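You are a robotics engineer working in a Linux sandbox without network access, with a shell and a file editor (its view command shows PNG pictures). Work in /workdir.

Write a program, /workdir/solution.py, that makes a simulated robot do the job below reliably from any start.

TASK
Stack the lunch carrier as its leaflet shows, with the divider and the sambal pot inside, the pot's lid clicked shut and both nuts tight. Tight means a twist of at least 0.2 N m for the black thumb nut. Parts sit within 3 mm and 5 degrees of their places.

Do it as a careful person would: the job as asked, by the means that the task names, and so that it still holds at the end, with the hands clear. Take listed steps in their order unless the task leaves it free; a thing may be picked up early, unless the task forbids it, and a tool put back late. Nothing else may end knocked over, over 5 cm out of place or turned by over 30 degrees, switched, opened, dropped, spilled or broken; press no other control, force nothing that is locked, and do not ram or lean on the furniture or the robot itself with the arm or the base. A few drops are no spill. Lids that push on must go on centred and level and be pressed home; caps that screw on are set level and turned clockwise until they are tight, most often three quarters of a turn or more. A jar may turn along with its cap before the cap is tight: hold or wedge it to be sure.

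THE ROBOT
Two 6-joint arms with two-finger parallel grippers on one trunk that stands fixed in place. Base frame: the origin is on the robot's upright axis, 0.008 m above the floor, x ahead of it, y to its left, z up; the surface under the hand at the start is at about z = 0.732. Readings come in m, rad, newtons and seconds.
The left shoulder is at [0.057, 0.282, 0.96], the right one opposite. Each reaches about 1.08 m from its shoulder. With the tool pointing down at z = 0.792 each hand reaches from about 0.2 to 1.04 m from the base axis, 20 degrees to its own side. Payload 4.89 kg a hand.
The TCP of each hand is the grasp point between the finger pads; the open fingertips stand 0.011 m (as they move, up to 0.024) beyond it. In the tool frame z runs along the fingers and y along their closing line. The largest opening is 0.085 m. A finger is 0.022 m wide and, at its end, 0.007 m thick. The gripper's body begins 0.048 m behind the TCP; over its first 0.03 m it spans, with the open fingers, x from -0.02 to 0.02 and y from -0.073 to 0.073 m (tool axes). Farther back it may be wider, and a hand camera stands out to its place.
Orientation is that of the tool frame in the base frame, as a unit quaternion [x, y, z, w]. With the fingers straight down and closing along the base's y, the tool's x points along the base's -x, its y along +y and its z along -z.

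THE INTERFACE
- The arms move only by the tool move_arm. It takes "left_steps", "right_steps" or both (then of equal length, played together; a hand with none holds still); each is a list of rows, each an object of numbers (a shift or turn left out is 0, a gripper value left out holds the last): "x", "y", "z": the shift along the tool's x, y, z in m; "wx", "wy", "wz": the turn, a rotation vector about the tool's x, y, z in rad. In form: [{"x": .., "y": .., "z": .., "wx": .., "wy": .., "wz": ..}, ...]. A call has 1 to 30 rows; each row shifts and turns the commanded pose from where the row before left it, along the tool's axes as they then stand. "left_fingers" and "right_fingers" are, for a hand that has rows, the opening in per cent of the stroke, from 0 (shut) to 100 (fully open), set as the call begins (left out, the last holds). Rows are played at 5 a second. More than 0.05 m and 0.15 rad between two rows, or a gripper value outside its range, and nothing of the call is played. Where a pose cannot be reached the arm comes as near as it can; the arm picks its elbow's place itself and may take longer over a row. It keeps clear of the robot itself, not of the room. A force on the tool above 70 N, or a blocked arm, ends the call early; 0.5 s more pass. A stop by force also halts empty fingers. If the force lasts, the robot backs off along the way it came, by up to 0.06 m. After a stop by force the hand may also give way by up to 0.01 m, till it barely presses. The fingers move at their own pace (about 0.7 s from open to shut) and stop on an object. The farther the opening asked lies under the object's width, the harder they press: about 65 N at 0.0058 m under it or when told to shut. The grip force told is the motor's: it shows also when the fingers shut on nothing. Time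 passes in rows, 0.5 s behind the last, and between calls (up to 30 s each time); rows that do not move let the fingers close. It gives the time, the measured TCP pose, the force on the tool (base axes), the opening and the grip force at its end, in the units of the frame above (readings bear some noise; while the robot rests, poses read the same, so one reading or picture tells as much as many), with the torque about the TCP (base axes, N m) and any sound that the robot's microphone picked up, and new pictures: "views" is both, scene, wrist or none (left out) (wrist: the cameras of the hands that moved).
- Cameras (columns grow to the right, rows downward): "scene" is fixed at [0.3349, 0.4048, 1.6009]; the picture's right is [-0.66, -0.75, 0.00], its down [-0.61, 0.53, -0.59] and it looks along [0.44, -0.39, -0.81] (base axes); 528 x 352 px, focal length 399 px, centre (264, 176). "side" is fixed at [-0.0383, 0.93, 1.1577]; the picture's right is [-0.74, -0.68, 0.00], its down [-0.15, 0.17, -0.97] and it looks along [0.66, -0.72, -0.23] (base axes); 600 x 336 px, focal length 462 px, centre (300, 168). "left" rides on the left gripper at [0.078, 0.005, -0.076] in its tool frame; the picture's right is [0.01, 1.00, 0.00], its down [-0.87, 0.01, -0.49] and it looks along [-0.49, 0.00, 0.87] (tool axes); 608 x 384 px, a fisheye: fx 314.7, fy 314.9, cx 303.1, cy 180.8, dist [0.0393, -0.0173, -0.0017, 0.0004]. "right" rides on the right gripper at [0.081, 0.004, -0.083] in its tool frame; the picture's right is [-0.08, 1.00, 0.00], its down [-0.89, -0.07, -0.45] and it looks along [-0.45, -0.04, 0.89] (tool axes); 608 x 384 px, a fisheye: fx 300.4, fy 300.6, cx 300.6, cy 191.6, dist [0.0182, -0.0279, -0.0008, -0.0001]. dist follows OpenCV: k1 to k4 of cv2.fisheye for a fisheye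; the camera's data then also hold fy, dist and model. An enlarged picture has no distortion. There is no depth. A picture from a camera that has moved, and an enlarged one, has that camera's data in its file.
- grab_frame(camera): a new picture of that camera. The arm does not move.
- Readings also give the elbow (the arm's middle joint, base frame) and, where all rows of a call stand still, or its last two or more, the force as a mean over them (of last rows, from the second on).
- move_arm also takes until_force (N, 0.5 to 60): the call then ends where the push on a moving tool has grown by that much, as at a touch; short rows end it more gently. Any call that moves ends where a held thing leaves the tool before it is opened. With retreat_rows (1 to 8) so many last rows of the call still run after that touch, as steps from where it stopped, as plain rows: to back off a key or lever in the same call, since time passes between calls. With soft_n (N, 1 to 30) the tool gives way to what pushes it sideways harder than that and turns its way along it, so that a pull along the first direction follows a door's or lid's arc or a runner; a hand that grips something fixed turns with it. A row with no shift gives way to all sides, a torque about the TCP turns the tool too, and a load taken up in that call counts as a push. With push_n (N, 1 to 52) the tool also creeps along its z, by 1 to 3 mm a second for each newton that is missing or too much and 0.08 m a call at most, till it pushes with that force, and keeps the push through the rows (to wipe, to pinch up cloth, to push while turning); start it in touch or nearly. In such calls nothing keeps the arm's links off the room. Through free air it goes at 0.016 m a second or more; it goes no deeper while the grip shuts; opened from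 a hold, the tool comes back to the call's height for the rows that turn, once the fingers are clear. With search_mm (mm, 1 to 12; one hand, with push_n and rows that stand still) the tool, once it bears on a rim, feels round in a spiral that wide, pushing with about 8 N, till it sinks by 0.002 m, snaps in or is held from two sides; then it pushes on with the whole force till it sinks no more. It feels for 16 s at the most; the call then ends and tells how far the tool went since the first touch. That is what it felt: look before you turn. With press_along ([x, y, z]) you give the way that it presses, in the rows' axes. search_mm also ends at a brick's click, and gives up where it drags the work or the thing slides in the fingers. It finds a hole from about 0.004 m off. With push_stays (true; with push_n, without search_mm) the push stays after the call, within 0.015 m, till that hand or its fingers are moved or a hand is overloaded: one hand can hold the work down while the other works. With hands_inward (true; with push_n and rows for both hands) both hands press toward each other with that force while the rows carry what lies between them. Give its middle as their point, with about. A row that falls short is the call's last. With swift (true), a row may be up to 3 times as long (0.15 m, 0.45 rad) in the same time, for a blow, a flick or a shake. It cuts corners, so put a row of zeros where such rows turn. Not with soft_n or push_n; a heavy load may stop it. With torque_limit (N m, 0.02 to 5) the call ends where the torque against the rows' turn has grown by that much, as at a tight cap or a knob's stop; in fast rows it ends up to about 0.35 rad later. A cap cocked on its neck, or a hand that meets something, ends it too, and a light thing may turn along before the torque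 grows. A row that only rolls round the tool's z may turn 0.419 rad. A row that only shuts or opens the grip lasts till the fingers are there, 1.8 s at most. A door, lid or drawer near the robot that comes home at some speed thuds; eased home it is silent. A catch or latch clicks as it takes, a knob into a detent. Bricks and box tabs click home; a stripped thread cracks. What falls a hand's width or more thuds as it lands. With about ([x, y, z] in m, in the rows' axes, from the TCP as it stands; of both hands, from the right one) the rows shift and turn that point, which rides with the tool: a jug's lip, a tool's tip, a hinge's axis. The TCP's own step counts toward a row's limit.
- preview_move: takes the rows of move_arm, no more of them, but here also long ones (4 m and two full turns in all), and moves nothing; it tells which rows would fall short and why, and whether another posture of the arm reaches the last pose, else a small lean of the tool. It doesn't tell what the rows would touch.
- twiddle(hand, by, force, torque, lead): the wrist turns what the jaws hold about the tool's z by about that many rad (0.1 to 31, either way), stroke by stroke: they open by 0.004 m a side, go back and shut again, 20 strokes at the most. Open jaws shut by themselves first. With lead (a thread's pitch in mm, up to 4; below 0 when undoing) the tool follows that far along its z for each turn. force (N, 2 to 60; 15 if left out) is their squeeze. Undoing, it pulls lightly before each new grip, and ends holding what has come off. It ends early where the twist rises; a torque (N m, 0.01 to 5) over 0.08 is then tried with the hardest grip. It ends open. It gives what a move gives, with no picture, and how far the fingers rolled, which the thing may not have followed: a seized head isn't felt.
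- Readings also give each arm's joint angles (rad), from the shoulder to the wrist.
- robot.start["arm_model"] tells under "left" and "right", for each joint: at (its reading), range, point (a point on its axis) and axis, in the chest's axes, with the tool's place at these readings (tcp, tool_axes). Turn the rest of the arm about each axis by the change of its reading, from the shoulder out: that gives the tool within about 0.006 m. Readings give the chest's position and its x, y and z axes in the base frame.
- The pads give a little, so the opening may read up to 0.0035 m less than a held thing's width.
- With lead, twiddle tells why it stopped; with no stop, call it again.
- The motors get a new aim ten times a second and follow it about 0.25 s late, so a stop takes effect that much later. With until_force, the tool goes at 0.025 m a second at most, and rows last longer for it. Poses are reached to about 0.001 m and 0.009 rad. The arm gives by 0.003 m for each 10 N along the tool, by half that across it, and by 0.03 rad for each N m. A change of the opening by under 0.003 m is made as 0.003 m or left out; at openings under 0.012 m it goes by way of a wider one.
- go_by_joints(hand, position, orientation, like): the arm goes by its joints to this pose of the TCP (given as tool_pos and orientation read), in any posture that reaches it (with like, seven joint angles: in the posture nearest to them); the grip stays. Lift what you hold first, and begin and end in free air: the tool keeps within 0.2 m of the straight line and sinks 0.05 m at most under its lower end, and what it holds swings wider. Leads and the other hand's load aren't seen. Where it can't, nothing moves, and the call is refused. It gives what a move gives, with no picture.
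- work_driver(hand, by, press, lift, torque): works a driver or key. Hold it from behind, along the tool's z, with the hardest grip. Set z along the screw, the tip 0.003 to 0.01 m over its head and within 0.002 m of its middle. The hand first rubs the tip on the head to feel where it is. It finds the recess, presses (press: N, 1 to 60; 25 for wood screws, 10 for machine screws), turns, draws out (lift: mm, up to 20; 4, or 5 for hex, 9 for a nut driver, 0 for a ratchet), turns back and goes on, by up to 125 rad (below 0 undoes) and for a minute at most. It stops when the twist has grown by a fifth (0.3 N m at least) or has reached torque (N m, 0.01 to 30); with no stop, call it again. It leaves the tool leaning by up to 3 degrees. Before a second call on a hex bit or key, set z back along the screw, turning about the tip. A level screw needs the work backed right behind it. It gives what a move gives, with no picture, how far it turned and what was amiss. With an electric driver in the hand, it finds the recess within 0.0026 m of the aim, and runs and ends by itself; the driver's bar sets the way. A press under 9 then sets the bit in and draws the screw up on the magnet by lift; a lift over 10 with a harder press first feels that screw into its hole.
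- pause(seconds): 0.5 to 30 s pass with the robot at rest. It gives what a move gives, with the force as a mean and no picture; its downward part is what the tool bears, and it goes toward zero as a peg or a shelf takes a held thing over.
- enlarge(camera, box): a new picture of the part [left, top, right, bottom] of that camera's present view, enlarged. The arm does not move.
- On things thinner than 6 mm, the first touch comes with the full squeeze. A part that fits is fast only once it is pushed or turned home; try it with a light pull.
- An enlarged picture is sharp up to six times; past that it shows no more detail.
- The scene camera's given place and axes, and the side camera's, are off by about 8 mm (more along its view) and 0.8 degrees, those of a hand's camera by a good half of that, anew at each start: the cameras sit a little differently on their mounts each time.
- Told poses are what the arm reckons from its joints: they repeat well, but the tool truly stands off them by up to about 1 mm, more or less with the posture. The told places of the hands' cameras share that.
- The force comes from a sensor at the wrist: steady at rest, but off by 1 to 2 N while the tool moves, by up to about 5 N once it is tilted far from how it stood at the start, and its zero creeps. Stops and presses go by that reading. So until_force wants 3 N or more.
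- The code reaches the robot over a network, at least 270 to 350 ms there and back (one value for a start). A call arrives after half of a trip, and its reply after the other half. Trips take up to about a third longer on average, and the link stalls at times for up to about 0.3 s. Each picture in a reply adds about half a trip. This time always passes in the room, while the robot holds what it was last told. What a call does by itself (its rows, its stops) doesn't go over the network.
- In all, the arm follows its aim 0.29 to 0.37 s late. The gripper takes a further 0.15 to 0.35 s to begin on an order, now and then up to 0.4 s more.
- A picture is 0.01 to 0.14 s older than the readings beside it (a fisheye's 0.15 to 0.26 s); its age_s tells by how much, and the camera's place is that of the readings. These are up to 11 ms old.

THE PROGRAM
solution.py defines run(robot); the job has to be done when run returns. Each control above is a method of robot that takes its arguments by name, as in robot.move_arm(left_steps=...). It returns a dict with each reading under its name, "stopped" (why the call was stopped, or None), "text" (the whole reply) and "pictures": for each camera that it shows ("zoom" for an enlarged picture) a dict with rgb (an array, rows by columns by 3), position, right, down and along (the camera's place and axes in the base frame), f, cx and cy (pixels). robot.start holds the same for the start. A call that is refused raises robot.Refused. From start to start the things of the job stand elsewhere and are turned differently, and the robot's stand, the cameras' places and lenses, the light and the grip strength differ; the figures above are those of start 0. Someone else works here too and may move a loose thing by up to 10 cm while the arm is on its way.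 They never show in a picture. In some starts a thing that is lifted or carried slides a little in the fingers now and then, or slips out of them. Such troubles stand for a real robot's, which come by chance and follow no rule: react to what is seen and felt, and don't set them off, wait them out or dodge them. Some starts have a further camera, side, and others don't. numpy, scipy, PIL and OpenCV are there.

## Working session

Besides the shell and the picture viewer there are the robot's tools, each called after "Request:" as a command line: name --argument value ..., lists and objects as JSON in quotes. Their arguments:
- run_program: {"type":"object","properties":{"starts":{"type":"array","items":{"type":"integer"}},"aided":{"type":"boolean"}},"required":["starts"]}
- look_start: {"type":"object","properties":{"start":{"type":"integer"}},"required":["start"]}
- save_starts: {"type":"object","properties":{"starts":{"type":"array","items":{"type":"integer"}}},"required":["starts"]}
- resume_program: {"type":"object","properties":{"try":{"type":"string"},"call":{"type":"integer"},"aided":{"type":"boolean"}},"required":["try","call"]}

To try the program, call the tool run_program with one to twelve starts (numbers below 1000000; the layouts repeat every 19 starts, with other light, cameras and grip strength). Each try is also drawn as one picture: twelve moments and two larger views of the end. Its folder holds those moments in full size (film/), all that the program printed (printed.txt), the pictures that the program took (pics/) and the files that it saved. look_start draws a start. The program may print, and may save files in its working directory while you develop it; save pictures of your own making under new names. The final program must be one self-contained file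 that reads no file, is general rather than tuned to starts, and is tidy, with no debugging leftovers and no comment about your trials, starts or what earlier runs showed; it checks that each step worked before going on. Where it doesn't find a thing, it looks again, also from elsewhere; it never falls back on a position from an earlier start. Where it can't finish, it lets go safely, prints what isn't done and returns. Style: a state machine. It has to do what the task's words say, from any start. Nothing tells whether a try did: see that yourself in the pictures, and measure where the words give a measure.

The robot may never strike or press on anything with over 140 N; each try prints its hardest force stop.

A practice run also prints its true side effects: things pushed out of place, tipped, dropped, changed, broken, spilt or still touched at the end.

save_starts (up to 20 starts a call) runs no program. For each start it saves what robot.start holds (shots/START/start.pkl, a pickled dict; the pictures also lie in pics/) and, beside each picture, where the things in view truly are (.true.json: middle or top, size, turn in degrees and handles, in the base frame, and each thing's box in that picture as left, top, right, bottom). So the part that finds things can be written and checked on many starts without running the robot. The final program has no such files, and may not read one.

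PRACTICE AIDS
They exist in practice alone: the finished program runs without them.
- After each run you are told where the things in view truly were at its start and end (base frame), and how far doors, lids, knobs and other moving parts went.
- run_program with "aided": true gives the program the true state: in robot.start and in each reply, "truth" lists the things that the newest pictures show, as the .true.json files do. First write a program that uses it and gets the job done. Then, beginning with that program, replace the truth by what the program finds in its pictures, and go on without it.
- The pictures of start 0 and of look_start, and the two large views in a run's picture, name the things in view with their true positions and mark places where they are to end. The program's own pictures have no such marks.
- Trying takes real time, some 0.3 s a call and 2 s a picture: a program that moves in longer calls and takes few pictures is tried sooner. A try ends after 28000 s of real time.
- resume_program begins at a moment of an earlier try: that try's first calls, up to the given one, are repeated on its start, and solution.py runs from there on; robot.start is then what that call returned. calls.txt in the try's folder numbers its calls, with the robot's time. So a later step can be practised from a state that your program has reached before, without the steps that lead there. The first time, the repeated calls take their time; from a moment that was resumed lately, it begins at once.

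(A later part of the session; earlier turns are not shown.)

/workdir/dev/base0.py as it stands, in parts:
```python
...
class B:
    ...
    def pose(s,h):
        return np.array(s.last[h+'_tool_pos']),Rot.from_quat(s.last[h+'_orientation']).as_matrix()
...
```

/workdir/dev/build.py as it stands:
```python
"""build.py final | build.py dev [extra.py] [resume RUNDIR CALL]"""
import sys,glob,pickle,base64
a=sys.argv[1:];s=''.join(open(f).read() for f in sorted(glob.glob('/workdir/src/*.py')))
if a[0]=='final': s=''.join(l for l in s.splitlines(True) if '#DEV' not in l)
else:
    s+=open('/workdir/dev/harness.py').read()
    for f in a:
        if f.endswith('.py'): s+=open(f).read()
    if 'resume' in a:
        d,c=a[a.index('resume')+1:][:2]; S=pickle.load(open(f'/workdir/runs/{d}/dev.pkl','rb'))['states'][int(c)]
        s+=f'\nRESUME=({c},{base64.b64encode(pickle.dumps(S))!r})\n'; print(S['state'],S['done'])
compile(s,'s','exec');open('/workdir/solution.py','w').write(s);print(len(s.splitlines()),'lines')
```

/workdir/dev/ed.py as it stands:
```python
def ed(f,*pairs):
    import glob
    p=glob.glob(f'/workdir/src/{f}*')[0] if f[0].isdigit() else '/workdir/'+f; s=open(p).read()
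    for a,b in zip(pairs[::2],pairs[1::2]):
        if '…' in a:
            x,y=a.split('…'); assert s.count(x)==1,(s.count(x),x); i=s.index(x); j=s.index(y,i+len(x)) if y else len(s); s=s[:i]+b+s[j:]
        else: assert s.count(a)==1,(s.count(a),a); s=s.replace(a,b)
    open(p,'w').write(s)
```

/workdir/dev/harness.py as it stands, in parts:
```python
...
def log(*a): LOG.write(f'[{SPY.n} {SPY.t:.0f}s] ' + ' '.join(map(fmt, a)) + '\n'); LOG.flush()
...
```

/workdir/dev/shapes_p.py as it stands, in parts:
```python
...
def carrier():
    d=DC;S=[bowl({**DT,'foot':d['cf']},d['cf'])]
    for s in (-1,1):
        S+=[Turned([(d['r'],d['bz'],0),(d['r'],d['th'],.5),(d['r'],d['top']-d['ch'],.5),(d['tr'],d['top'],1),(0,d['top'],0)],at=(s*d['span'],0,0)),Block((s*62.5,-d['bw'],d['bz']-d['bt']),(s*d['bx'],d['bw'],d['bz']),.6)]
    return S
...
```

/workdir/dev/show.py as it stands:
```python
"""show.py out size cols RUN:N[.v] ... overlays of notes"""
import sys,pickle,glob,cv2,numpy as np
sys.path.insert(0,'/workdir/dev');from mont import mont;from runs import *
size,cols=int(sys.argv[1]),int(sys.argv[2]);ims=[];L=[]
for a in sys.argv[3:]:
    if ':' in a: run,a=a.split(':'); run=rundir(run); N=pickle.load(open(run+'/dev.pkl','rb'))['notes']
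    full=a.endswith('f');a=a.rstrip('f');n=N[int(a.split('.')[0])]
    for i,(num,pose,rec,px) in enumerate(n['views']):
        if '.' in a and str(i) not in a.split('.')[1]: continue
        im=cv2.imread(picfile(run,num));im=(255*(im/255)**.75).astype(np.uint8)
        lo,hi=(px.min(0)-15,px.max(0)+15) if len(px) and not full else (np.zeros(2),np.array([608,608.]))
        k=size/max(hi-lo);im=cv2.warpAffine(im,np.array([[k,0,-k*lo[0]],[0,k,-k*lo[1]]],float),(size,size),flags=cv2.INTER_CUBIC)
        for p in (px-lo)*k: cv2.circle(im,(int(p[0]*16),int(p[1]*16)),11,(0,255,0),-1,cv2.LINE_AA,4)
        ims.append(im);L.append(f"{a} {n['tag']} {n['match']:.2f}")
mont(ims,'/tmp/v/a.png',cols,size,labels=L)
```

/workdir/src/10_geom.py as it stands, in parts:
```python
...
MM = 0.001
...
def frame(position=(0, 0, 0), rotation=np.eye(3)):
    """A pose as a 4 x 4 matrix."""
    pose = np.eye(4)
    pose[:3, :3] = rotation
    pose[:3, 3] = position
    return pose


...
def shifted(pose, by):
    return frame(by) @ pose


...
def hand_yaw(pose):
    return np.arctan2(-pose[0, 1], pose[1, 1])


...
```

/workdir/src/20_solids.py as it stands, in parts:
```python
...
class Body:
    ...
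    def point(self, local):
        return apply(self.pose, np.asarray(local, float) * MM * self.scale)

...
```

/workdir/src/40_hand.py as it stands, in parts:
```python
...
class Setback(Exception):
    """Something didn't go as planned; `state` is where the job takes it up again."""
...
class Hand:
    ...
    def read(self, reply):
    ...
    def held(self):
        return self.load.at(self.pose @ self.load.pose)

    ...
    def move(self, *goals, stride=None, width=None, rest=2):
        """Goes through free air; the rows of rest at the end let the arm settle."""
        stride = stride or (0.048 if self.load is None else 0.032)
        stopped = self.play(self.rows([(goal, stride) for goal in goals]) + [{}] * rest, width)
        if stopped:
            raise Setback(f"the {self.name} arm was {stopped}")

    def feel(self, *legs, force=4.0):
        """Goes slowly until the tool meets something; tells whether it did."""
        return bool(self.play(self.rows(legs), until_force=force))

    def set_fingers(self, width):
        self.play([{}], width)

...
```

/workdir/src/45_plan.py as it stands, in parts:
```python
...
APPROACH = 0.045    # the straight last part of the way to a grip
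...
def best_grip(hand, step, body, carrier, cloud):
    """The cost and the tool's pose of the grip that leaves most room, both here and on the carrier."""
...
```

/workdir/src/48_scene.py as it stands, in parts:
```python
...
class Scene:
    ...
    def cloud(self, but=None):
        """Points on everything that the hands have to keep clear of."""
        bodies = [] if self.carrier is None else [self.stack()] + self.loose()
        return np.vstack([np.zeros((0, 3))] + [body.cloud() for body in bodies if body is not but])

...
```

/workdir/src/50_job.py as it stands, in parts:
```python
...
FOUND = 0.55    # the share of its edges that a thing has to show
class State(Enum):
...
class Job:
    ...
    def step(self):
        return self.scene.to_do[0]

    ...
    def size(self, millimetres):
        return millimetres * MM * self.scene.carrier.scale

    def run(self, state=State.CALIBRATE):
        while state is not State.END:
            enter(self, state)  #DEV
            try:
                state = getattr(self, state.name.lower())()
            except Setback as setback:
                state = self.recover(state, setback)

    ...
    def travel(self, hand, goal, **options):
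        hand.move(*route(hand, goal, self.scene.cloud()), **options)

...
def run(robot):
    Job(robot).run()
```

View /workdir/runs/010_start10/film.png

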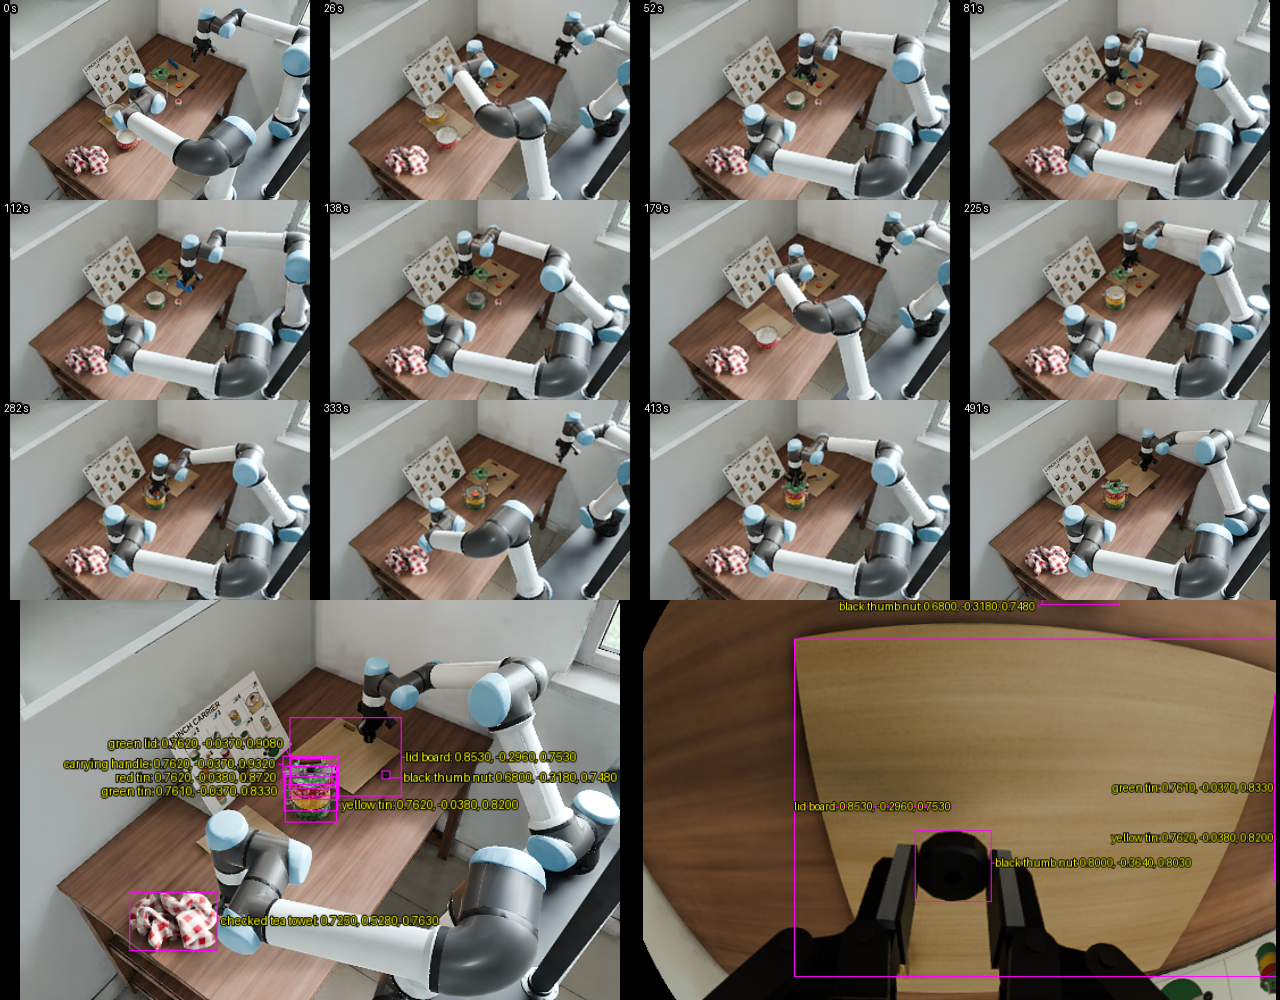

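```bash
cd /workdir && python - <<'E'
import json
T=json.load(open('dev/truth.json'))
for L,t in T.items():
    g=t['green tin']; print(L,[round(x,3) for x in g['centre']],g['yaw'],g['size'], [ [round(x,3) for x in t[n]['centre']] for n in ('nut0','nut1')])
print(T['0'].keys()); print(T['0']['nut0'],T['0']['green tin'])
E
W=220 dev/lg 10 10 'CHECK handle' 'FIND_PART thumb'
```

```text
0 [0.782, 0.053, 0.82] -163.0 [0.156, 0.122, 0.177] [[0.86, -0.267, 0.749], [0.73, -0.378, 0.739]]
1 [0.626, 0.101, 0.836] -99.0 [0.157, 0.123, 0.178] [[0.463, -0.266, 0.754], [0.462, -0.21, 0.754]]
2 [0.771, 0.032, 0.843] -107.0 [0.169, 0.132, 0.192] [[0.583, -0.349, 0.755], [0.631, -0.361, 0.765]]
3 [0.695, 0.03, 0.827] -61.0 [0.162, 0.127, 0.184] [[0.518, -0.327, 0.742], [0.587, -0.263, 0.752]]
4 [0.775, 0.032, 0.829] 13.0 [0.167, 0.131, 0.189] [[0.576, -0.29, 0.742], [0.669, -0.39, 0.752]]
5 [0.742, 0.056, 0.828] 87.0 [0.171, 0.134, 0.195] [[0.6, -0.341, 0.738], [0.735, -0.339, 0.749]]
6 [0.784, -0.062, 0.843] 167.0 [0.165, 0.129, 0.187] [[0.55, -0.315, 0.768], [0.53, -0.419, 0.768]]
7 [0.668, 0.025, 0.833] -98.0 [0.173, 0.135, 0.196] [[0.592, -0.29, 0.753], [0.512, -0.321, 0.743]]
8 [0.727, 0.029, 0.832] 25.0 [0.153, 0.12, 0.174] [[0.68, -0.273, 0.761], [0.599, -0.29, 0.752]]
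9 [0.73, 0.043, 0.835] -173.0 [0.172, 0.135, 0.195] [[0.556, -0.335, 0.745], [0.523, -0.281, 0.745]]
10 [0.748, -0.045, 0.826] 53.0 [0.15, 0.118, 0.17] [[0.68, -0.318, 0.748], [0.793, -0.359, 0.757]]
11 [0.83, -0.03, 0.842] -51.0 [0.169, 0.132, 0.191] [[0.856, -0.375, 0.765], [0.714, -0.347, 0.754]]
12 [0.736, 0.059, 0.841] 87.0 [0.174, 0.136, 0.197] [[0.568, -0.356, 0.75], [0.607, -0.245, 0.761]]
13 [0.767, 0.045, 0.836] -117.0 [0.158, 0.124, 0.179] [[0.632, -0.274, 0.754], [0.704, -0.331, 0.764]]
14 [0.611, 0.052, 0.824] -78.0 [0.157, 0.123, 0.178] [[0.625, -0.312, 0.752], [0.486, -0.266, 0.742]]
15 [0.811, -0.006, 0.822] 62.0 [0.156, 0.122, 0.177] [[0.535, -0.245, 0.741], [0.589, -0.32, 0.741]]
16 [0.772, 0.076, 0.838] 93.0 [0.161, 0.126, 0.183] [[0.729, -0.311, 0.764], [0.612, -0.263, 0.754]]
17 [0.715, 0.008, 0.843] -107.0 [0.172, 0.135, 0.196] [[0.618, -0.356, 0.763], [0.46, -0.332, 0.753]]
18 [0.813, 0.059, 0.837] -163.0 [0.172, 0.135, 0.195] [[0.646, -0.348, 0.747], [0.792, -0.357, 0.758]]
dict_keys(['green tin', 'blue divider', 'yellow tin', 'sambal pot', 'red tin', 'green lid', 'carrying handle', 'orange lid', 'nut0', 'nut1', 'tin board', 'lid board'])
{'centre': [0.86, -0.267, 0.749], 'size': [0.027, 0.027, 0.014], 'yaw': -28.0, 'tilt': 0, 'foot_top_z': [0.742, 0.756]} {'centre': [0.782, 0.053, 0.82], 'size': [0.156, 0.122, 0.177], 'yaw': -163.0, 'tilt': 0, 'foot_top_z': [0.732, 0.909]}
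[248 465s] ===== CHECK handle cpu 53
[249 467s] . {right: 4} [766.2 -37.1 1051.5] F[-0.2 0.2 0.3] T[-0.01 -0.02 0.0] o24.4 g0.1 
[251 470s] . {right: 5} [841.9 -100.4 1027.1] F[-0.4 -0.3 0.8] T[0.05 -0.05 0.0] o24.4 g0.1 
[252 470s] N78 stack m 0.62 [761.99 -38.43 741.37] yaw 49.96 tilt 0.00 
[252 470s] N79 check m 0.79 [762.07 -37.98 904.71] yaw 49.85 tilt 0.14 d=[0.39 0.23 -0.39 1.99 1.42 -2.86]
[252 470s] ===== FIND_PART thumb nut cpu 56
```

```bash
cd /workdir && export PYTHONPATH=dev && python - <<'E'
from ed import ed
ed('50','''        if held.match < FOUND:
            raise Setback(f"the {self.step.part.name} isn't in the fingers"''','''        if held.match < 0.35:
            raise Setback(f"the {self.step.part.name} isn't in the fingers"''')
E
cat > dev/x_nut1.py <<'E'

def STOP(job, state): return state is State.RELEASE
def EXPERIMENT(job, state):
    try: job.run(state)
    except StopIteration: pass
    h = job.hand; r = job.robot
    def tr(tag):
        o = r.enlarge(camera='right', box=[230, 180, 390, 330]); h.read(r.pause(seconds=0.5))
        log(tag, 'yaw', hand_yaw(h.pose), 'z', (h.pose[2,3]) * 1e3, h.force, h.torque, [(t['name'], t.get('centre') or t.get('top') or t, t.get('turn')) for t in o.get('truth', []) if 'nut' in t['name']])
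    tr('start')
    for k in range(3):
        o = r.twiddle(hand='right', by=3.0, force=15, lead=1.0); h.read(o); log(o['text'][:600].replace('\n', ' | ')); tr('tw')
E
python dev/build.py dev dev/x_nut1.py resume 010_start10 252; sed -n 250,256p runs/010_start10/calls.txt; python - <<'E'
import pickle
d=pickle.load(open('/workdir/runs/010_start10/dev.pkl','rb'))
k=list(d['truth'])[-1]; print(k,d['truth'][k][:2])
E
```

```text
FIND_PART 7
1549 lines
250 467.5 s enlarge
251 469.6 s move_arm
252 469.9 s enlarge
253 474.5 s move_arm
254 477.4 s move_arm
255 478.0 s enlarge
256 480.0 s move_arm
263 [{'name': 'green tin', 'centre': [0.761, -0.037, 0.833], 'size': [0.162, 0.127, 0.184], 'yaw': 50.0, 'tilt': 0, 'foot_top_z': [0.741, 0.925]}, {'name': 'blue divider', 'centre': [0.759, -0.036, 0.766], 'size': [0.003, 0.116, 0.043], 'yaw': 50.0, 'tilt': 0, 'foot_top_z': [0.745, 0.788]}]
```

Request:
resume_program --try "010_start10" --call 252 --aided true

```text
start 10: the program ran to its end; ended at 564 s after 69 calls; force stops 0; side effects: none; picture: runs/011_start10/film.png
truly, at the start (base frame, m): green tin middle [0.748, -0.045, 0.826], turned 53.0 degrees; blue divider middle [0.917, -0.368, 0.77], turned 81.0 degrees; yellow tin middle [0.853, 0.222, 0.777], turned -147.0 degrees; sambal pot middle [0.652, -0.139, 0.755], turned 109.0 degrees; red tin middle [0.665, 0.284, 0.777], turned -151.0 degrees; green lid middle [0.92, -0.25, 0.762], turned 40.0 degrees; carrying handle middle [0.805, -0.264, 0.776], turned -114.0 degrees; orange lid middle [0.758, -0.257, 0.756], turned 118.0 degrees; black thumb nut middle [0.68, -0.318, 0.748], turned 74.0 degrees; black thumb nut middle [0.793, -0.359, 0.757], turned -91.0 degrees; tin board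 middle [0.762, 0.212, 0.746], turned -87.0 degrees; checked tea towel middle [0.725, 0.528, 0.763], its own corners [[0.689, 0.596, 0.742], [0.804, 0.603, 0.742], [0.734, 0.467, 0.742], [0.592, 0.486, 0.742]], 21% lying open; lid board middle [0.846, -0.292, 0.752], turned -85.0 degrees
truly, at the end (base frame, m): green tin middle [0.759, -0.035, 0.826], turned 55.0 degrees; blue divider middle [0.915, -0.359, 0.751], turned -108.0 degrees; yellow tin middle [0.761, -0.037, 0.818], turned -142.0 degrees; sambal pot middle [0.652, -0.141, 0.755], turned 109.0 degrees; red tin middle [0.665, 0.284, 0.777], turned -151.0 degrees; green lid middle [0.667, 0.064, 0.759], turned 43.0 degrees; carrying handle middle [0.714, 0.018, 0.772], turned -139.0 degrees; orange lid middle [0.759, -0.262, 0.756], turned 118.0 degrees; black thumb nut middle [0.68, -0.318, 0.748], turned 74.0 degrees; black thumb nut middle [0.793, -0.359, 0.757], turned -91.0 degrees; lid board middle [0.846, -0.292, 0.752], turned -85.0 degrees; checked tea towel middle [0.725, 0.528, 0.763], its own corners [[0.689, 0.596, 0.742], [0.804, 0.603, 0.742], [0.734, 0.467, 0.742], [0.592, 0.486, 0.742]], 21% lying open
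pick: the thumb nut has been moved
pick: the thumb nut has been moved
pick: the thumb nut has been moved
pick: the thumb nut has been moved
not done: thumb nut, thumb nut
```

```bash
cd /workdir; for s in 3 10 18; do echo == $s; W=200 dev/lg 10 $s 'FIND_PART sambal' 'CARRY sambal' ; W=200 dev/lg 10 $s 'PICK orange' 'CARRY orange' 'f:|N[0-9]'; done; grep -h -i "crack" runs/0{08,10}_*/text.txt | head; grep -h "crack" runs/0{08,10}_*/log.txt | cut -c1-250
```

```text
== 3
[102 203s] ===== FIND_PART sambal pot cpu 24
[103 208s] . {left: 11} [458.1 458.7 1049.5] F[0.0 1.0 0.0] T[-0.15 0.01 -0.01] o14.0 g0.0 
[104 210s] . {right: 1 f: 67.3} [461.2 -460.7 1050.] F[0.1 -0.1 -0.2] T[0.04 0.0 0.01] o57.2 g0.1 
[105 213s] . {right: 10} [506.1 -141.8 869.8] F[-0.3 -0.2 0.1] T[0.05 -0.05 0.01] o57.2 g0.1 
[107 216s] . {right: 5} [506.8 -27.3 869.7] F[-0.1 -0.6 0.2] T[0.1 -0.04 0.0] o57.2 g0.1 
[108 216s] N25 part m 0.82 [503.23 -90.51 734.42] yaw 0.00 tilt 0.00 likeness=0.72
[108 216s] ===== PICK sambal pot cpu 24
[109 219s] . {right: 4} [503.8 -90.8 813.4] F[-0.1 -0.2 0.2] T[0.04 -0.02 0.01] o57.2 g0.0 
[110 219s] N26 near m 0.83 [503.35 -90.42 734.44] yaw 0.00 tilt 0.00 cost=0.68 moved=[0.11 0.09 0.02]
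[111 223s] . {right: 9 until_force: 4.0} [502.3 -90.5 768.8] F[0.2 -0.1 0.1] T[0.04 0.02 0.0] o57.2 g0.0 
[112 225s] . {right: 1 f: 46.71} [502.6 -90.9 767.8] F[0.1 -0.3 0.6] T[0.08 0.02 0.01] o40.4 g0.1 {stopped: stopped in row 1 (right hand): the held thing left the tool; the commanded pose is now the m
[113 228s] . {right: 7} [502.4 -90.7 812.9] F[0.0 -0.7 -0.1] T[0.14 -0.03 -0.02] o40.0 g0.0 
[114 228s] N27 load m 0.20 [501.78 -89.84 778.02] yaw -0.11 tilt 5.06 d=[2.15 3.22 1.63 85.09 -23.85 1.73]
[114 228s] SETBACK the sambal pot isnt in the fingers
[114 228s] ===== GIVE_UP sambal pot cpu 25
== 10
[102 197s] ===== FIND_PART sambal pot cpu 23
[103 202s] . {left: 13} [459.2 458.5 1049.5] F[0.1 -0.3 -0.2] T[0.02 0.02 0.01] o14.0 g0.0 
[104 205s] . {right: 1 f: 66.98} [459. -458.4 1050.6] F[0.1 -0.2 0.6] T[0.02 0.04 -0.01] o57.6 g0.2 
[105 208s] . {right: 10} [657.3 -198.6 877.1] F[-0.4 0.3 1.0] T[-0.04 -0.04 0.0] o57.6 g0.1 
[107 210s] . {right: 5} [658.3 -84.2 888.1] F[-0.5 -0.4 0.8] T[0.04 -0.08 0.01] o57.6 g0.0 
[108 210s] N25 part m 0.86 [652.9 -139.33 741.15] yaw -0.11 tilt 0.00 likeness=0.76
[108 210s] ===== PICK sambal pot cpu 24
[109 214s] . {right: 4} [652.7 -139.8 820.6] F[-0.4 0.4 0.5] T[-0.06 -0.05 0.02] o57.6 g0.1 
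[110 214s] N26 near m 0.86 [653.03 -139.67 741.29] yaw -0.11 tilt 0.00 cost=0.69 moved=[0.13 -0.33 0.13]
[111 217s] . {right: 10 until_force: 4.0} [653.2 -140. 775.4] F[-0.4 -0.1 0.4] T[0.01 -0.04 0.03] o57.6 g0.0 
[112 219s] . {right: 1 f: 46.39} [653.5 -140. 775.7] F[-0.4 -0.2 0.7] T[-0.01 -0.04 0.02] o41.2 g6.2 
[113 221s] . {right: 7} [653. -139.6 820.3] F[0.0 0.0 0.3] T[-0.01 0.0 0.0] o41.2 g6.2 
[114 221s] N27 load m 0.81 [652.69 -140.1 785.28] yaw -0.17 tilt 0.23 d=[-0.3 -0.79 0.61 0.98 3.88 1.03]
[114 221s] ===== INSPECT sambal pot cpu 25
[114 221s] ===== CARRY sambal pot cpu 25
[138 260s] N37 near m 0.84 [757.73 -260.31 751.41] yaw 0.02 tilt 0.00 cost=0.49 moved=[0.07 0.11 -0.14]
[142 267s] N38 load m 0.92 [757.83 -261.4 795.56] yaw -0.01 tilt 0.49 d=[-0.13 -1.01 0.15 0.56 3.47 -0.06]
== 18
[102 204s] ===== FIND_PART sambal pot cpu 23
[103 209s] . {left: 12} [458.9 460. 1050.] F[-0.2 -0.3 -0.8] T[0.04 -0.05 -0.01] o14.0 g0.1 
[104 211s] . {right: 1 f: 70.27} [458.6 -459. 1051.1] F[0.1 0.0 0.7] T[0.02 0.01 -0.01] o60.1 g0.0 
[105 215s] . {right: 14} [615.1 13.9 875.4] F[0.0 -0.4 0.0] T[0.07 0.01 0.01] o60.1 g0.0 
[107 218s] . {right: 5} [615.4 128.6 875.4] F[-0.3 -0.5 0.5] T[0.06 -0.06 -0.01] o60.1 g0.1 
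[108 218s] N25 part m 0.77 [604.66 66.72 738.51] yaw -0.02 tilt 0.00 likeness=0.81
[108 218s] ===== PICK sambal pot cpu 24
[109 222s] . {right: 4} [595.7 66.3 818.1] F[0.7 0.1 0.4] T[-0.01 0.1 0.01] o60.1 g0.1 
[110 222s] N26 near m 0.79 [604.56 66.47 738.96] yaw -0.02 tilt 0.00 cost=1.12 moved=[-0.1 -0.24 0.45]
[111 225s] . {right: 9 until_force: 4.0} [602.9 66.5 774.8] F[0.2 0.0 0.2] T[0.01 0.02 0.01] o60.1 g0.0 
[112 226s] . {right: 1 f: 49.68} [602.8 66.4 775.] F[0.5 -0.1 0.7] T[0.0 0.05 0.01] o43.7 g6.3 
[113 229s] . {right: 7} [602.6 66.4 819.8] F[0.6 0.2 -0.7] T[0.0 0.09 -0.02] o43.7 g5.8 
[114 229s] N27 load m 0.79 [604.98 66.39 783.36] yaw 0.09 tilt 0.26 d=[-0.72 -0.11 0.51 -0.72 2.53 0.18]
[114 229s] ===== INSPECT sambal pot cpu 25
[114 229s] ===== CARRY sambal pot cpu 25
[142 275s] N39 near m 0.86 [710.28 -256.85 749.66] yaw 0.16 tilt 0.00 cost=0.44 moved=[0.26 -0.28 -0.1]
[146 283s] N40 load m 0.93 [709.99 -256.88 794.82] yaw 0.13 tilt 0.18 d=[0.04 0.1 -0.17 -2.91 0.98 0.98]
heard: crack
heard: crack
[107 231s]    . move_arm {'right_steps': 1, 'right_fingers': 0.0} [504.9 -89.8 780.6] F[-0.7, -0.1, 3.3] T[-0.04, -0.04, 0.01] o36.7 g70.2 {"right joints allow a turn about the tool's z of": [2.618, -3.316], 'heard': 'crack'}
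[112 225s]    . move_arm {'right_steps': 1, 'right_fingers': 46.71} [502.6 -90.9 767.8] F[0.1, -0.3, 0.6] T[0.08, 0.02, 0.01] o40.4 g0.1 {'stopped': 'stopped in row 1 (right hand): the held thing left the tool; the commanded pose is now the measured 
```

```bash
cd /workdir && grep -A22 -e "--- 112" runs/010_start3/text.txt | cut -c1-200; python dev/show.py 400 3 10_3:26f 27f 10_10:27f; python - <<'E'
import pickle
d=pickle.load(open('/workdir/runs/010_start3/dev.pkl','rb'))
for k in list(d['truth'])[-6:]: print(k,[t for t in d['truth'][k] if 'pot' in t['name']])
E
for s in 10 18; do W=200 dev/lg 10 $s 'PICK orange' 'CARRY orange' ; done
```

```text
--- 112
time: 225.2
left_tool_pos: [0.4585, 0.4589, 1.0498]
left_orientation: [-0.001, 1.0, 0.001, 0.004]
left_force: [0.2, 0.9, 0.6]
left_mean force: [0.1, 0.72, 0.54]
left_wrist_torque: [-0.14, 0.05, -0.03]
left_opening: 0.014
left_grasp_force: 0.0
left_joint angles: [-0.44, -0.257, 0.0, 2.033, 1.782, 1.569, -0.438]
left_elbow: [-0.0352, 0.3679, 1.371]
right_tool_pos: [0.5026, -0.0909, 0.7678]
right_orientation: [0.001, 1.0, -0.001, -0.004]
right_force: [0.1, -0.3, 0.6]
right_mean force: [0.13, -0.29, 0.89]
right_wrist_torque: [0.08, 0.02, 0.01]
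right_opening: 0.0404
right_grasp_force: 0.1
right_joint angles: [0.394, 0.515, 0.0, 2.007, 2.515, 1.571, 0.396]
right_elbow: [0.2511, -0.333, 1.3301]
right joints allow a turn about the tool's z of: [2.618, -3.316]
chest position: [0.0002, 0.0001, 0.96]
chest axes: [[1.0, 0.0, 0.0], [0.0, 1.0, 0.0], [0.0, 0.0, 1.0]]
109 [{'name': 'sambal pot', 'centre': [0.503, -0.09, 0.75], 'size': [0.042, 0.042, 0.031], 'yaw': -52.0, 'tilt': 0, 'foot_top_z': [0.735, 0.766]}]
110 [{'name': 'sambal pot', 'centre': [0.503, -0.09, 0.75], 'size': [0.042, 0.042, 0.031], 'yaw': -52.0, 'tilt': 0, 'foot_top_z': [0.735, 0.766]}]
111 [{'name': 'sambal pot', 'centre': [0.503, -0.09, 0.75], 'size': [0.042, 0.042, 0.031], 'yaw': -52.0, 'tilt': 0, 'foot_top_z': [0.735, 0.766]}]
112 [{'name': 'sambal pot', 'centre': [0.503, -0.091, 0.75], 'size': [0.042, 0.042, 0.031], 'yaw': -52.0, 'tilt': 0, 'foot_top_z': [0.735, 0.766]}]
113 [{'name': 'sambal pot', 'centre': [0.503, -0.091, 0.75], 'size': [0.042, 0.042, 0.031], 'yaw': -52.0, 'tilt': 0, 'foot_top_z': [0.735, 0.766]}]
114 [{'name': 'sambal pot', 'centre': [0.503, -0.091, 0.75], 'size': [0.042, 0.042, 0.031], 'yaw': -52.0, 'tilt': 0, 'foot_top_z': [0.735, 0.766]}]
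[136 257s] ===== PICK orange lid cpu 29
[137 260s] . {right: 4} [748.3 -259.8 822.4] F[-0.9 -0.5 0.4] T[0.07 -0.13 0.05] o59.5 g0.0 
[138 260s] N37 near m 0.84 [757.73 -260.31 751.41] yaw 0.02 tilt 0.00 cost=0.49 moved=[0.07 0.11 -0.14]
[139 263s] . {right: 10 until_force: 4.0} [754.9 -261.3 778.7] F[-0.3 0.1 0.7] T[-0.01 -0.03 0.04] o59.5 g0.1 
[140 265s] . {right: 1 f: 49.79} [755. -261.2 778.7] F[-0.5 -0.5 3.1] T[0.0 -0.01 0.03] o44.9 g15.3 
[141 267s] . {right: 7} [755.1 -261.1 823.] F[-0.3 0.1 0.2] T[-0.02 -0.05 0.01] o44.9 g15.9 
[142 267s] N38 load m 0.92 [757.83 -261.4 795.56] yaw -0.01 tilt 0.49 d=[-0.13 -1.01 0.15 0.56 3.47 -0.06]
[142 267s] ===== INSPECT orange lid cpu 30
[142 267s] ===== CARRY orange lid cpu 30
[140 272s] ===== PICK orange lid cpu 30
[141 275s] . {right: 4} [700.3 -256.4 820.1] F[1.0 -0.4 1.3] T[0.08 0.15 0.0] o62.8 g0.1 
[142 275s] N39 near m 0.86 [710.28 -256.85 749.66] yaw 0.16 tilt 0.00 cost=0.44 moved=[0.26 -0.28 -0.1]
[143 279s] . {right: 10 until_force: 4.0} [707.3 -256.5 775.6] F[-0.1 -1.0 0.9] T[0.16 0.02 0.01] o62.8 g0.0 
[144 280s] . {right: 1 f: 53.31} [707.3 -256.5 775.3] F[-0.2 -0.7 1.4] T[0.1 0.02 0.01] o46.4 g0.6 
[145 283s] . {right: 7} [707.1 -256.7 820.3] F[0.4 -0.3 0.0] T[0.06 0.06 0.01] o46.4 g1.3 
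[146 283s] N40 load m 0.93 [709.99 -256.88 794.82] yaw 0.13 tilt 0.18 d=[0.04 0.1 -0.17 -2.91 0.98 0.98]
[146 283s] ===== INSPECT orange lid cpu 30
[146 283s] ===== CARRY orange lid cpu 30
```

View /tmp/v/a.png

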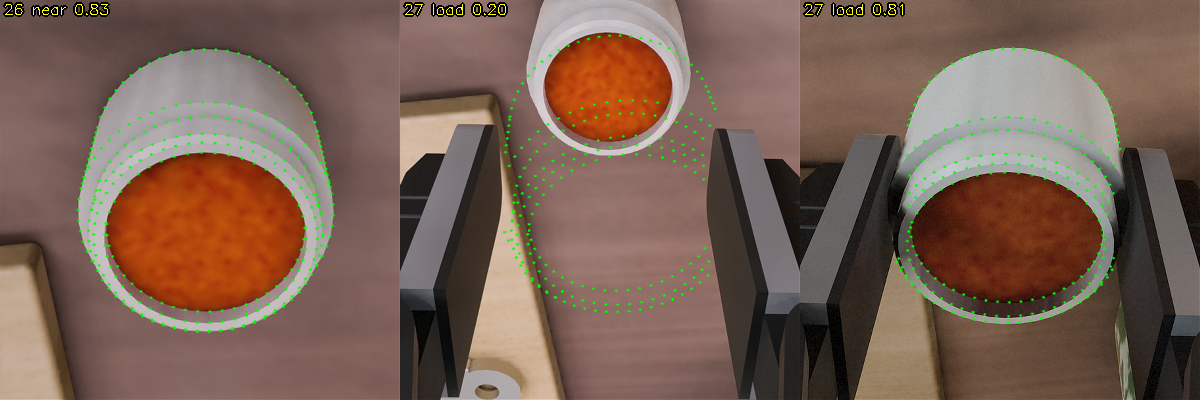

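```bash
cd /workdir && cat > dev/x_nut1.py <<'E'

STOPS = [State.RELEASE]
def STOP(job, state): return state in STOPS
def until(job, state, *stops):
    STOPS[:] = stops
    try: job.run(state)
    except StopIteration: pass
def EXPERIMENT(job, state):
    steps = list(job.scene.to_do); sc = job.scene
    until(job, state, State.FIND_PART)
    h = job.hands['right']; r = job.robot
    nuts = sorted(steps[7:], key=lambda s: np.linalg.norm(sc.carrier.point(s.seat) - h.shoulder))
    sc.to_do = nuts + steps[:7]
    until(job, State.FIND_PART, State.RELEASE)
    def tr(tag, name='nut'):
        o = r.enlarge(camera='right', box=[230, 180, 390, 330]); h.read(r.pause(seconds=0.5))
        log(tag, 'yaw', hand_yaw(h.pose), 'z', (h.pose[2,3]) * 1e3, h.force, h.torque, [(t['centre'], t['yaw'], t['tilt']) for t in o.get('truth', []) if name in t['name']])
    tr('start')
    for k in range(4):
        o = r.twiddle(hand='right', by=3.0, force=15, lead=1.0); h.read(o); tr('tw')
    h.set_fingers(0.04); h.load = None; h.move(shifted(h.pose, 0.05 * Z)); tr('off')
    for st in steps[2:4]:
        sc.to_do = [st] + [s for s in steps[:8] if s is not st]
        until(job, State.FIND_PART, State.PICK)
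        cost, grip = best_grip(h, st, job.target, sc.carrier, sc.cloud(but=job.target))
        job.travel(h, grip @ frame(-APPROACH * Z)); h.feel((grip, 5 * MM))
        w = job.size(st.part.width)
        for sq in np.arange(0, 7, 0.5):
            h.set_fingers(w + (3.2 - min(sq, 2)) * MM); o0 = h.opening - w - (3.2 - min(sq, 2)) * MM
            h.set_fingers(w - sq * MM)
            log('SQ', st.part.name, sq, 'off', o0 / MM, 'over', (h.opening - w) / MM + sq, 'g', h.reply['right_grasp_force'], h.reply.get('heard'), [t['yaw'] for t in h.reply.get('truth', []) if t['name'] == st.part.name])
            if h.reply.get('heard'): break
        h.set_fingers(w + 0.012); h.move(shifted(h.pose, 0.05 * Z))
E
python dev/build.py dev dev/x_nut1.py
```

```text
1568 lines
```

Request:
run_program --starts '[1,3,8,14]' --aided true

```text
start 1: the program ran to its end; ended at 372 s after 163 calls; force stops 0; side effects: none; picture: runs/012_start1/film.png
truly, at the start (base frame, m): green tin middle [0.626, 0.101, 0.836], turned -99.0 degrees; blue divider middle [0.77, -0.272, 0.778], turned 100.0 degrees; yellow tin middle [0.498, 0.371, 0.785], turned -137.0 degrees; sambal pot middle [0.479, -0.011, 0.762], turned -71.0 degrees; red tin middle [0.679, 0.423, 0.785], turned -80.0 degrees; green lid middle [0.743, -0.104, 0.769], turned -50.0 degrees; carrying handle middle [0.613, -0.126, 0.784], turned -75.0 degrees; orange lid middle [0.638, -0.283, 0.763], turned 79.0 degrees; black thumb nut middle [0.463, -0.266, 0.754], turned 102.0 degrees; black thumb nut middle [0.462, -0.21, 0.754], turned 103.0 degrees; tin board middle [0.603, 0.386, 0.752], turned -79.0 degrees; lid board middle [0.669, -0.167, 0.759], turned -75.0 degrees
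truly, at the end (base frame, m): green tin middle [0.626, 0.101, 0.836], turned -100.0 degrees; blue divider middle [0.77, -0.272, 0.778], turned 100.0 degrees; yellow tin middle [0.498, 0.371, 0.785], turned -137.0 degrees; sambal pot middle [0.478, -0.011, 0.762], turned -71.0 degrees; red tin middle [0.679, 0.423, 0.785], turned -80.0 degrees; green lid middle [0.743, -0.104, 0.769], turned -50.0 degrees; carrying handle middle [0.613, -0.126, 0.784], turned -75.0 degrees; orange lid middle [0.638, -0.282, 0.763], turned 78.0 degrees; black thumb nut middle [0.613, 0.03, 0.921], turned 87.0 degrees; black thumb nut middle [0.462, -0.21, 0.754], turned 103.0 degrees; lid board middle [0.669, -0.167, 0.759], turned -75.0 degrees; tin board middle [0.603, 0.386, 0.752], turned -79.0 degrees; checked tea towel middle [0.604, 0.671, 0.77], its own corners [[0.576, 0.742, 0.748], [0.691, 0.737, 0.748], [0.606, 0.61, 0.748], [0.468, 0.644, 0.748]], 21% lying open
calibrate: the right arm was stopped in row 8 (right hand): the arm was blocked (forearm on something outside); the commanded pose is now the measured one
calibrate: the right arm was stopped in row 1 (right hand): the arm was blocked (forearm on something outside); the commanded pose is now the measured one

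start 3: the program ran to its end; ended at 276 s after 140 calls; force stops 0; side effects: sambal pot broken; picture: runs/012_start3/film.png
truly, at the start (base frame, m): green tin middle [0.695, 0.03, 0.827], turned -61.0 degrees; blue divider middle [0.771, -0.344, 0.766], turned 98.0 degrees; yellow tin middle [0.671, 0.296, 0.773], turned -136.0 degrees; sambal pot middle [0.503, -0.09, 0.75], turned -52.0 degrees; red tin middle [0.507, 0.231, 0.773], turned 83.0 degrees; green lid middle [0.761, -0.237, 0.758], turned -127.0 degrees; carrying handle middle [0.632, -0.205, 0.773], turned 87.0 degrees; orange lid middle [0.563, -0.207, 0.751], turned 69.0 degrees; black thumb nut middle [0.518, -0.327, 0.742], turned -86.0 degrees; black thumb nut middle [0.587, -0.263, 0.752], turned 94.0 degrees; tin board middle [0.583, 0.273, 0.739], turned -70.0 degrees; lid board middle [0.687, -0.242, 0.747], turned -82.0 degrees; checked tea towel middle [0.619, 0.585, 0.757], its own corners [[0.59, 0.656, 0.736], [0.706, 0.651, 0.736], [0.621, 0.524, 0.736], [0.483, 0.557, 0.736]], 21% lying open; lunch carrier leaflet middle [0.917, 0.054, 0.867], turned -85.0 degrees
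truly, at the end (base frame, m): green tin middle [0.703, 0.034, 0.827], turned -63.0 degrees; blue divider middle [0.771, -0.344, 0.766], turned 98.0 degrees; yellow tin middle [0.671, 0.296, 0.773], turned -136.0 degrees; sambal pot middle [0.503, -0.091, 0.75], turned -52.0 degrees; red tin middle [0.507, 0.231, 0.773], turned 83.0 degrees; green lid middle [0.761, -0.237, 0.758], turned -127.0 degrees; carrying handle middle [0.632, -0.205, 0.773], turned 87.0 degrees; orange lid middle [0.564, -0.206, 0.751], turned 73.0 degrees; black thumb nut middle [0.518, -0.327, 0.742], turned -86.0 degrees; black thumb nut middle [0.737, -0.033, 0.915], turned -25.0 degrees; lid board middle [0.687, -0.242, 0.747], turned -82.0 degrees; checked tea towel middle [0.619, 0.585, 0.757], its own corners [[0.59, 0.656, 0.736], [0.706, 0.651, 0.736], [0.621, 0.524, 0.736], [0.483, 0.557, 0.736]], 21% lying open; tin board middle [0.583, 0.273, 0.739], turned -70.0 degrees; lunch carrier leaflet middle [0.917, 0.054, 0.867], turned -85.0 degrees

start 8: the program ran to its end; ended at 341 s after 154 calls; force stops 0; side effects: none; picture: runs/012_start8/film.png
truly, at the start (base frame, m): green tin middle [0.727, 0.029, 0.832], turned 25.0 degrees; blue divider middle [0.813, -0.262, 0.775], turned 95.0 degrees; yellow tin middle [0.706, 0.33, 0.783], turned 172.0 degrees; sambal pot middle [0.578, 0.06, 0.759], turned 151.0 degrees; red tin middle [0.509, 0.284, 0.783], turned 134.0 degrees; green lid middle [0.805, -0.166, 0.766], turned 13.0 degrees; carrying handle middle [0.669, -0.167, 0.781], turned 102.0 degrees; orange lid middle [0.621, -0.237, 0.76], turned 49.0 degrees; black thumb nut middle [0.68, -0.273, 0.761], turned -13.0 degrees; black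 thumb nut middle [0.599, -0.29, 0.752], turned -6.0 degrees; lid board middle [0.739, -0.199, 0.756], turned -74.0 degrees; tin board middle [0.628, 0.297, 0.75], turned -82.0 degrees
truly, at the end (base frame, m): green tin middle [0.73, 0.024, 0.832], turned 20.0 degrees; blue divider middle [0.813, -0.262, 0.775], turned 95.0 degrees; yellow tin middle [0.706, 0.33, 0.783], turned 172.0 degrees; sambal pot middle [0.579, 0.061, 0.759], turned 152.0 degrees; red tin middle [0.509, 0.284, 0.783], turned 134.0 degrees; green lid middle [0.805, -0.166, 0.766], turned 13.0 degrees; carrying handle middle [0.669, -0.167, 0.781], turned 102.0 degrees; orange lid middle [0.621, -0.237, 0.76], turned 49.0 degrees; black thumb nut middle [0.664, -0.001, 0.913], turned -29.0 degrees; black thumb nut middle [0.599, -0.29, 0.752], turned -6.0 degrees; lid board middle [0.739, -0.199, 0.756], turned -74.0 degrees; checked tea towel middle [0.63, 0.603, 0.767], its own corners [[0.597, 0.672, 0.746], [0.713, 0.674, 0.746], [0.636, 0.542, 0.746], [0.496, 0.567, 0.746]], 21% lying open; tin board middle [0.628, 0.297, 0.75], turned -82.0 degrees

start 14: the program ran to its end; ended at 288 s after 154 calls; force stops 0; side effects: none; picture: runs/012_start14/film.png
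truly, at the start (base frame, m): green tin middle [0.611, 0.052, 0.824], turned -78.0 degrees; blue divider middle [0.742, -0.351, 0.765], turned 108.0 degrees; yellow tin middle [0.528, 0.276, 0.773], turned -30.0 degrees; sambal pot middle [0.504, -0.024, 0.75], turned 107.0 degrees; red tin middle [0.681, 0.305, 0.773], turned -98.0 degrees; green lid middle [0.773, -0.201, 0.757], turned -143.0 degrees; carrying handle middle [0.648, -0.197, 0.771], turned 102.0 degrees; orange lid middle [0.577, -0.179, 0.75], turned 29.0 degrees; black thumb nut middle [0.625, -0.312, 0.752], turned -82.0 degrees; black thumb nut middle [0.486, -0.266, 0.742], turned -45.0 degrees; tin board middle [0.6, 0.306, 0.74], turned -81.0 degrees; lid board middle [0.687, -0.256, 0.746], turned -90.0 degrees; checked tea towel middle [0.625, 0.582, 0.757], its own corners [[0.596, 0.653, 0.736], [0.711, 0.649, 0.736], [0.628, 0.521, 0.736], [0.489, 0.553, 0.736]], 21% lying open; lunch carrier leaflet middle [0.928, 0.054, 0.867], turned -85.0 degrees
truly, at the end (base frame, m): green tin middle [0.611, 0.052, 0.824], turned -78.0 degrees; blue divider middle [0.742, -0.351, 0.765], turned 108.0 degrees; yellow tin middle [0.528, 0.276, 0.773], turned -30.0 degrees; sambal pot middle [0.504, -0.024, 0.75], turned 107.0 degrees; red tin middle [0.681, 0.305, 0.773], turned -98.0 degrees; green lid middle [0.773, -0.201, 0.757], turned -143.0 degrees; carrying handle middle [0.648, -0.197, 0.771], turned 102.0 degrees; orange lid middle [0.577, -0.179, 0.75], turned 29.0 degrees; black thumb nut middle [0.625, -0.312, 0.752], turned -82.0 degrees; black thumb nut middle [0.626, -0.019, 0.909], turned -173.0 degrees; lid board middle [0.687, -0.256, 0.746], turned -90.0 degrees; checked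 tea towel middle [0.625, 0.582, 0.757], its own corners [[0.596, 0.653, 0.736], [0.711, 0.649, 0.736], [0.628, 0.521, 0.736], [0.489, 0.553, 0.736]], 21% lying open; tin board middle [0.6, 0.306, 0.74], turned -81.0 degrees; lunch carrier leaflet middle [0.928, 0.054, 0.867], turned -85.0 degrees
```

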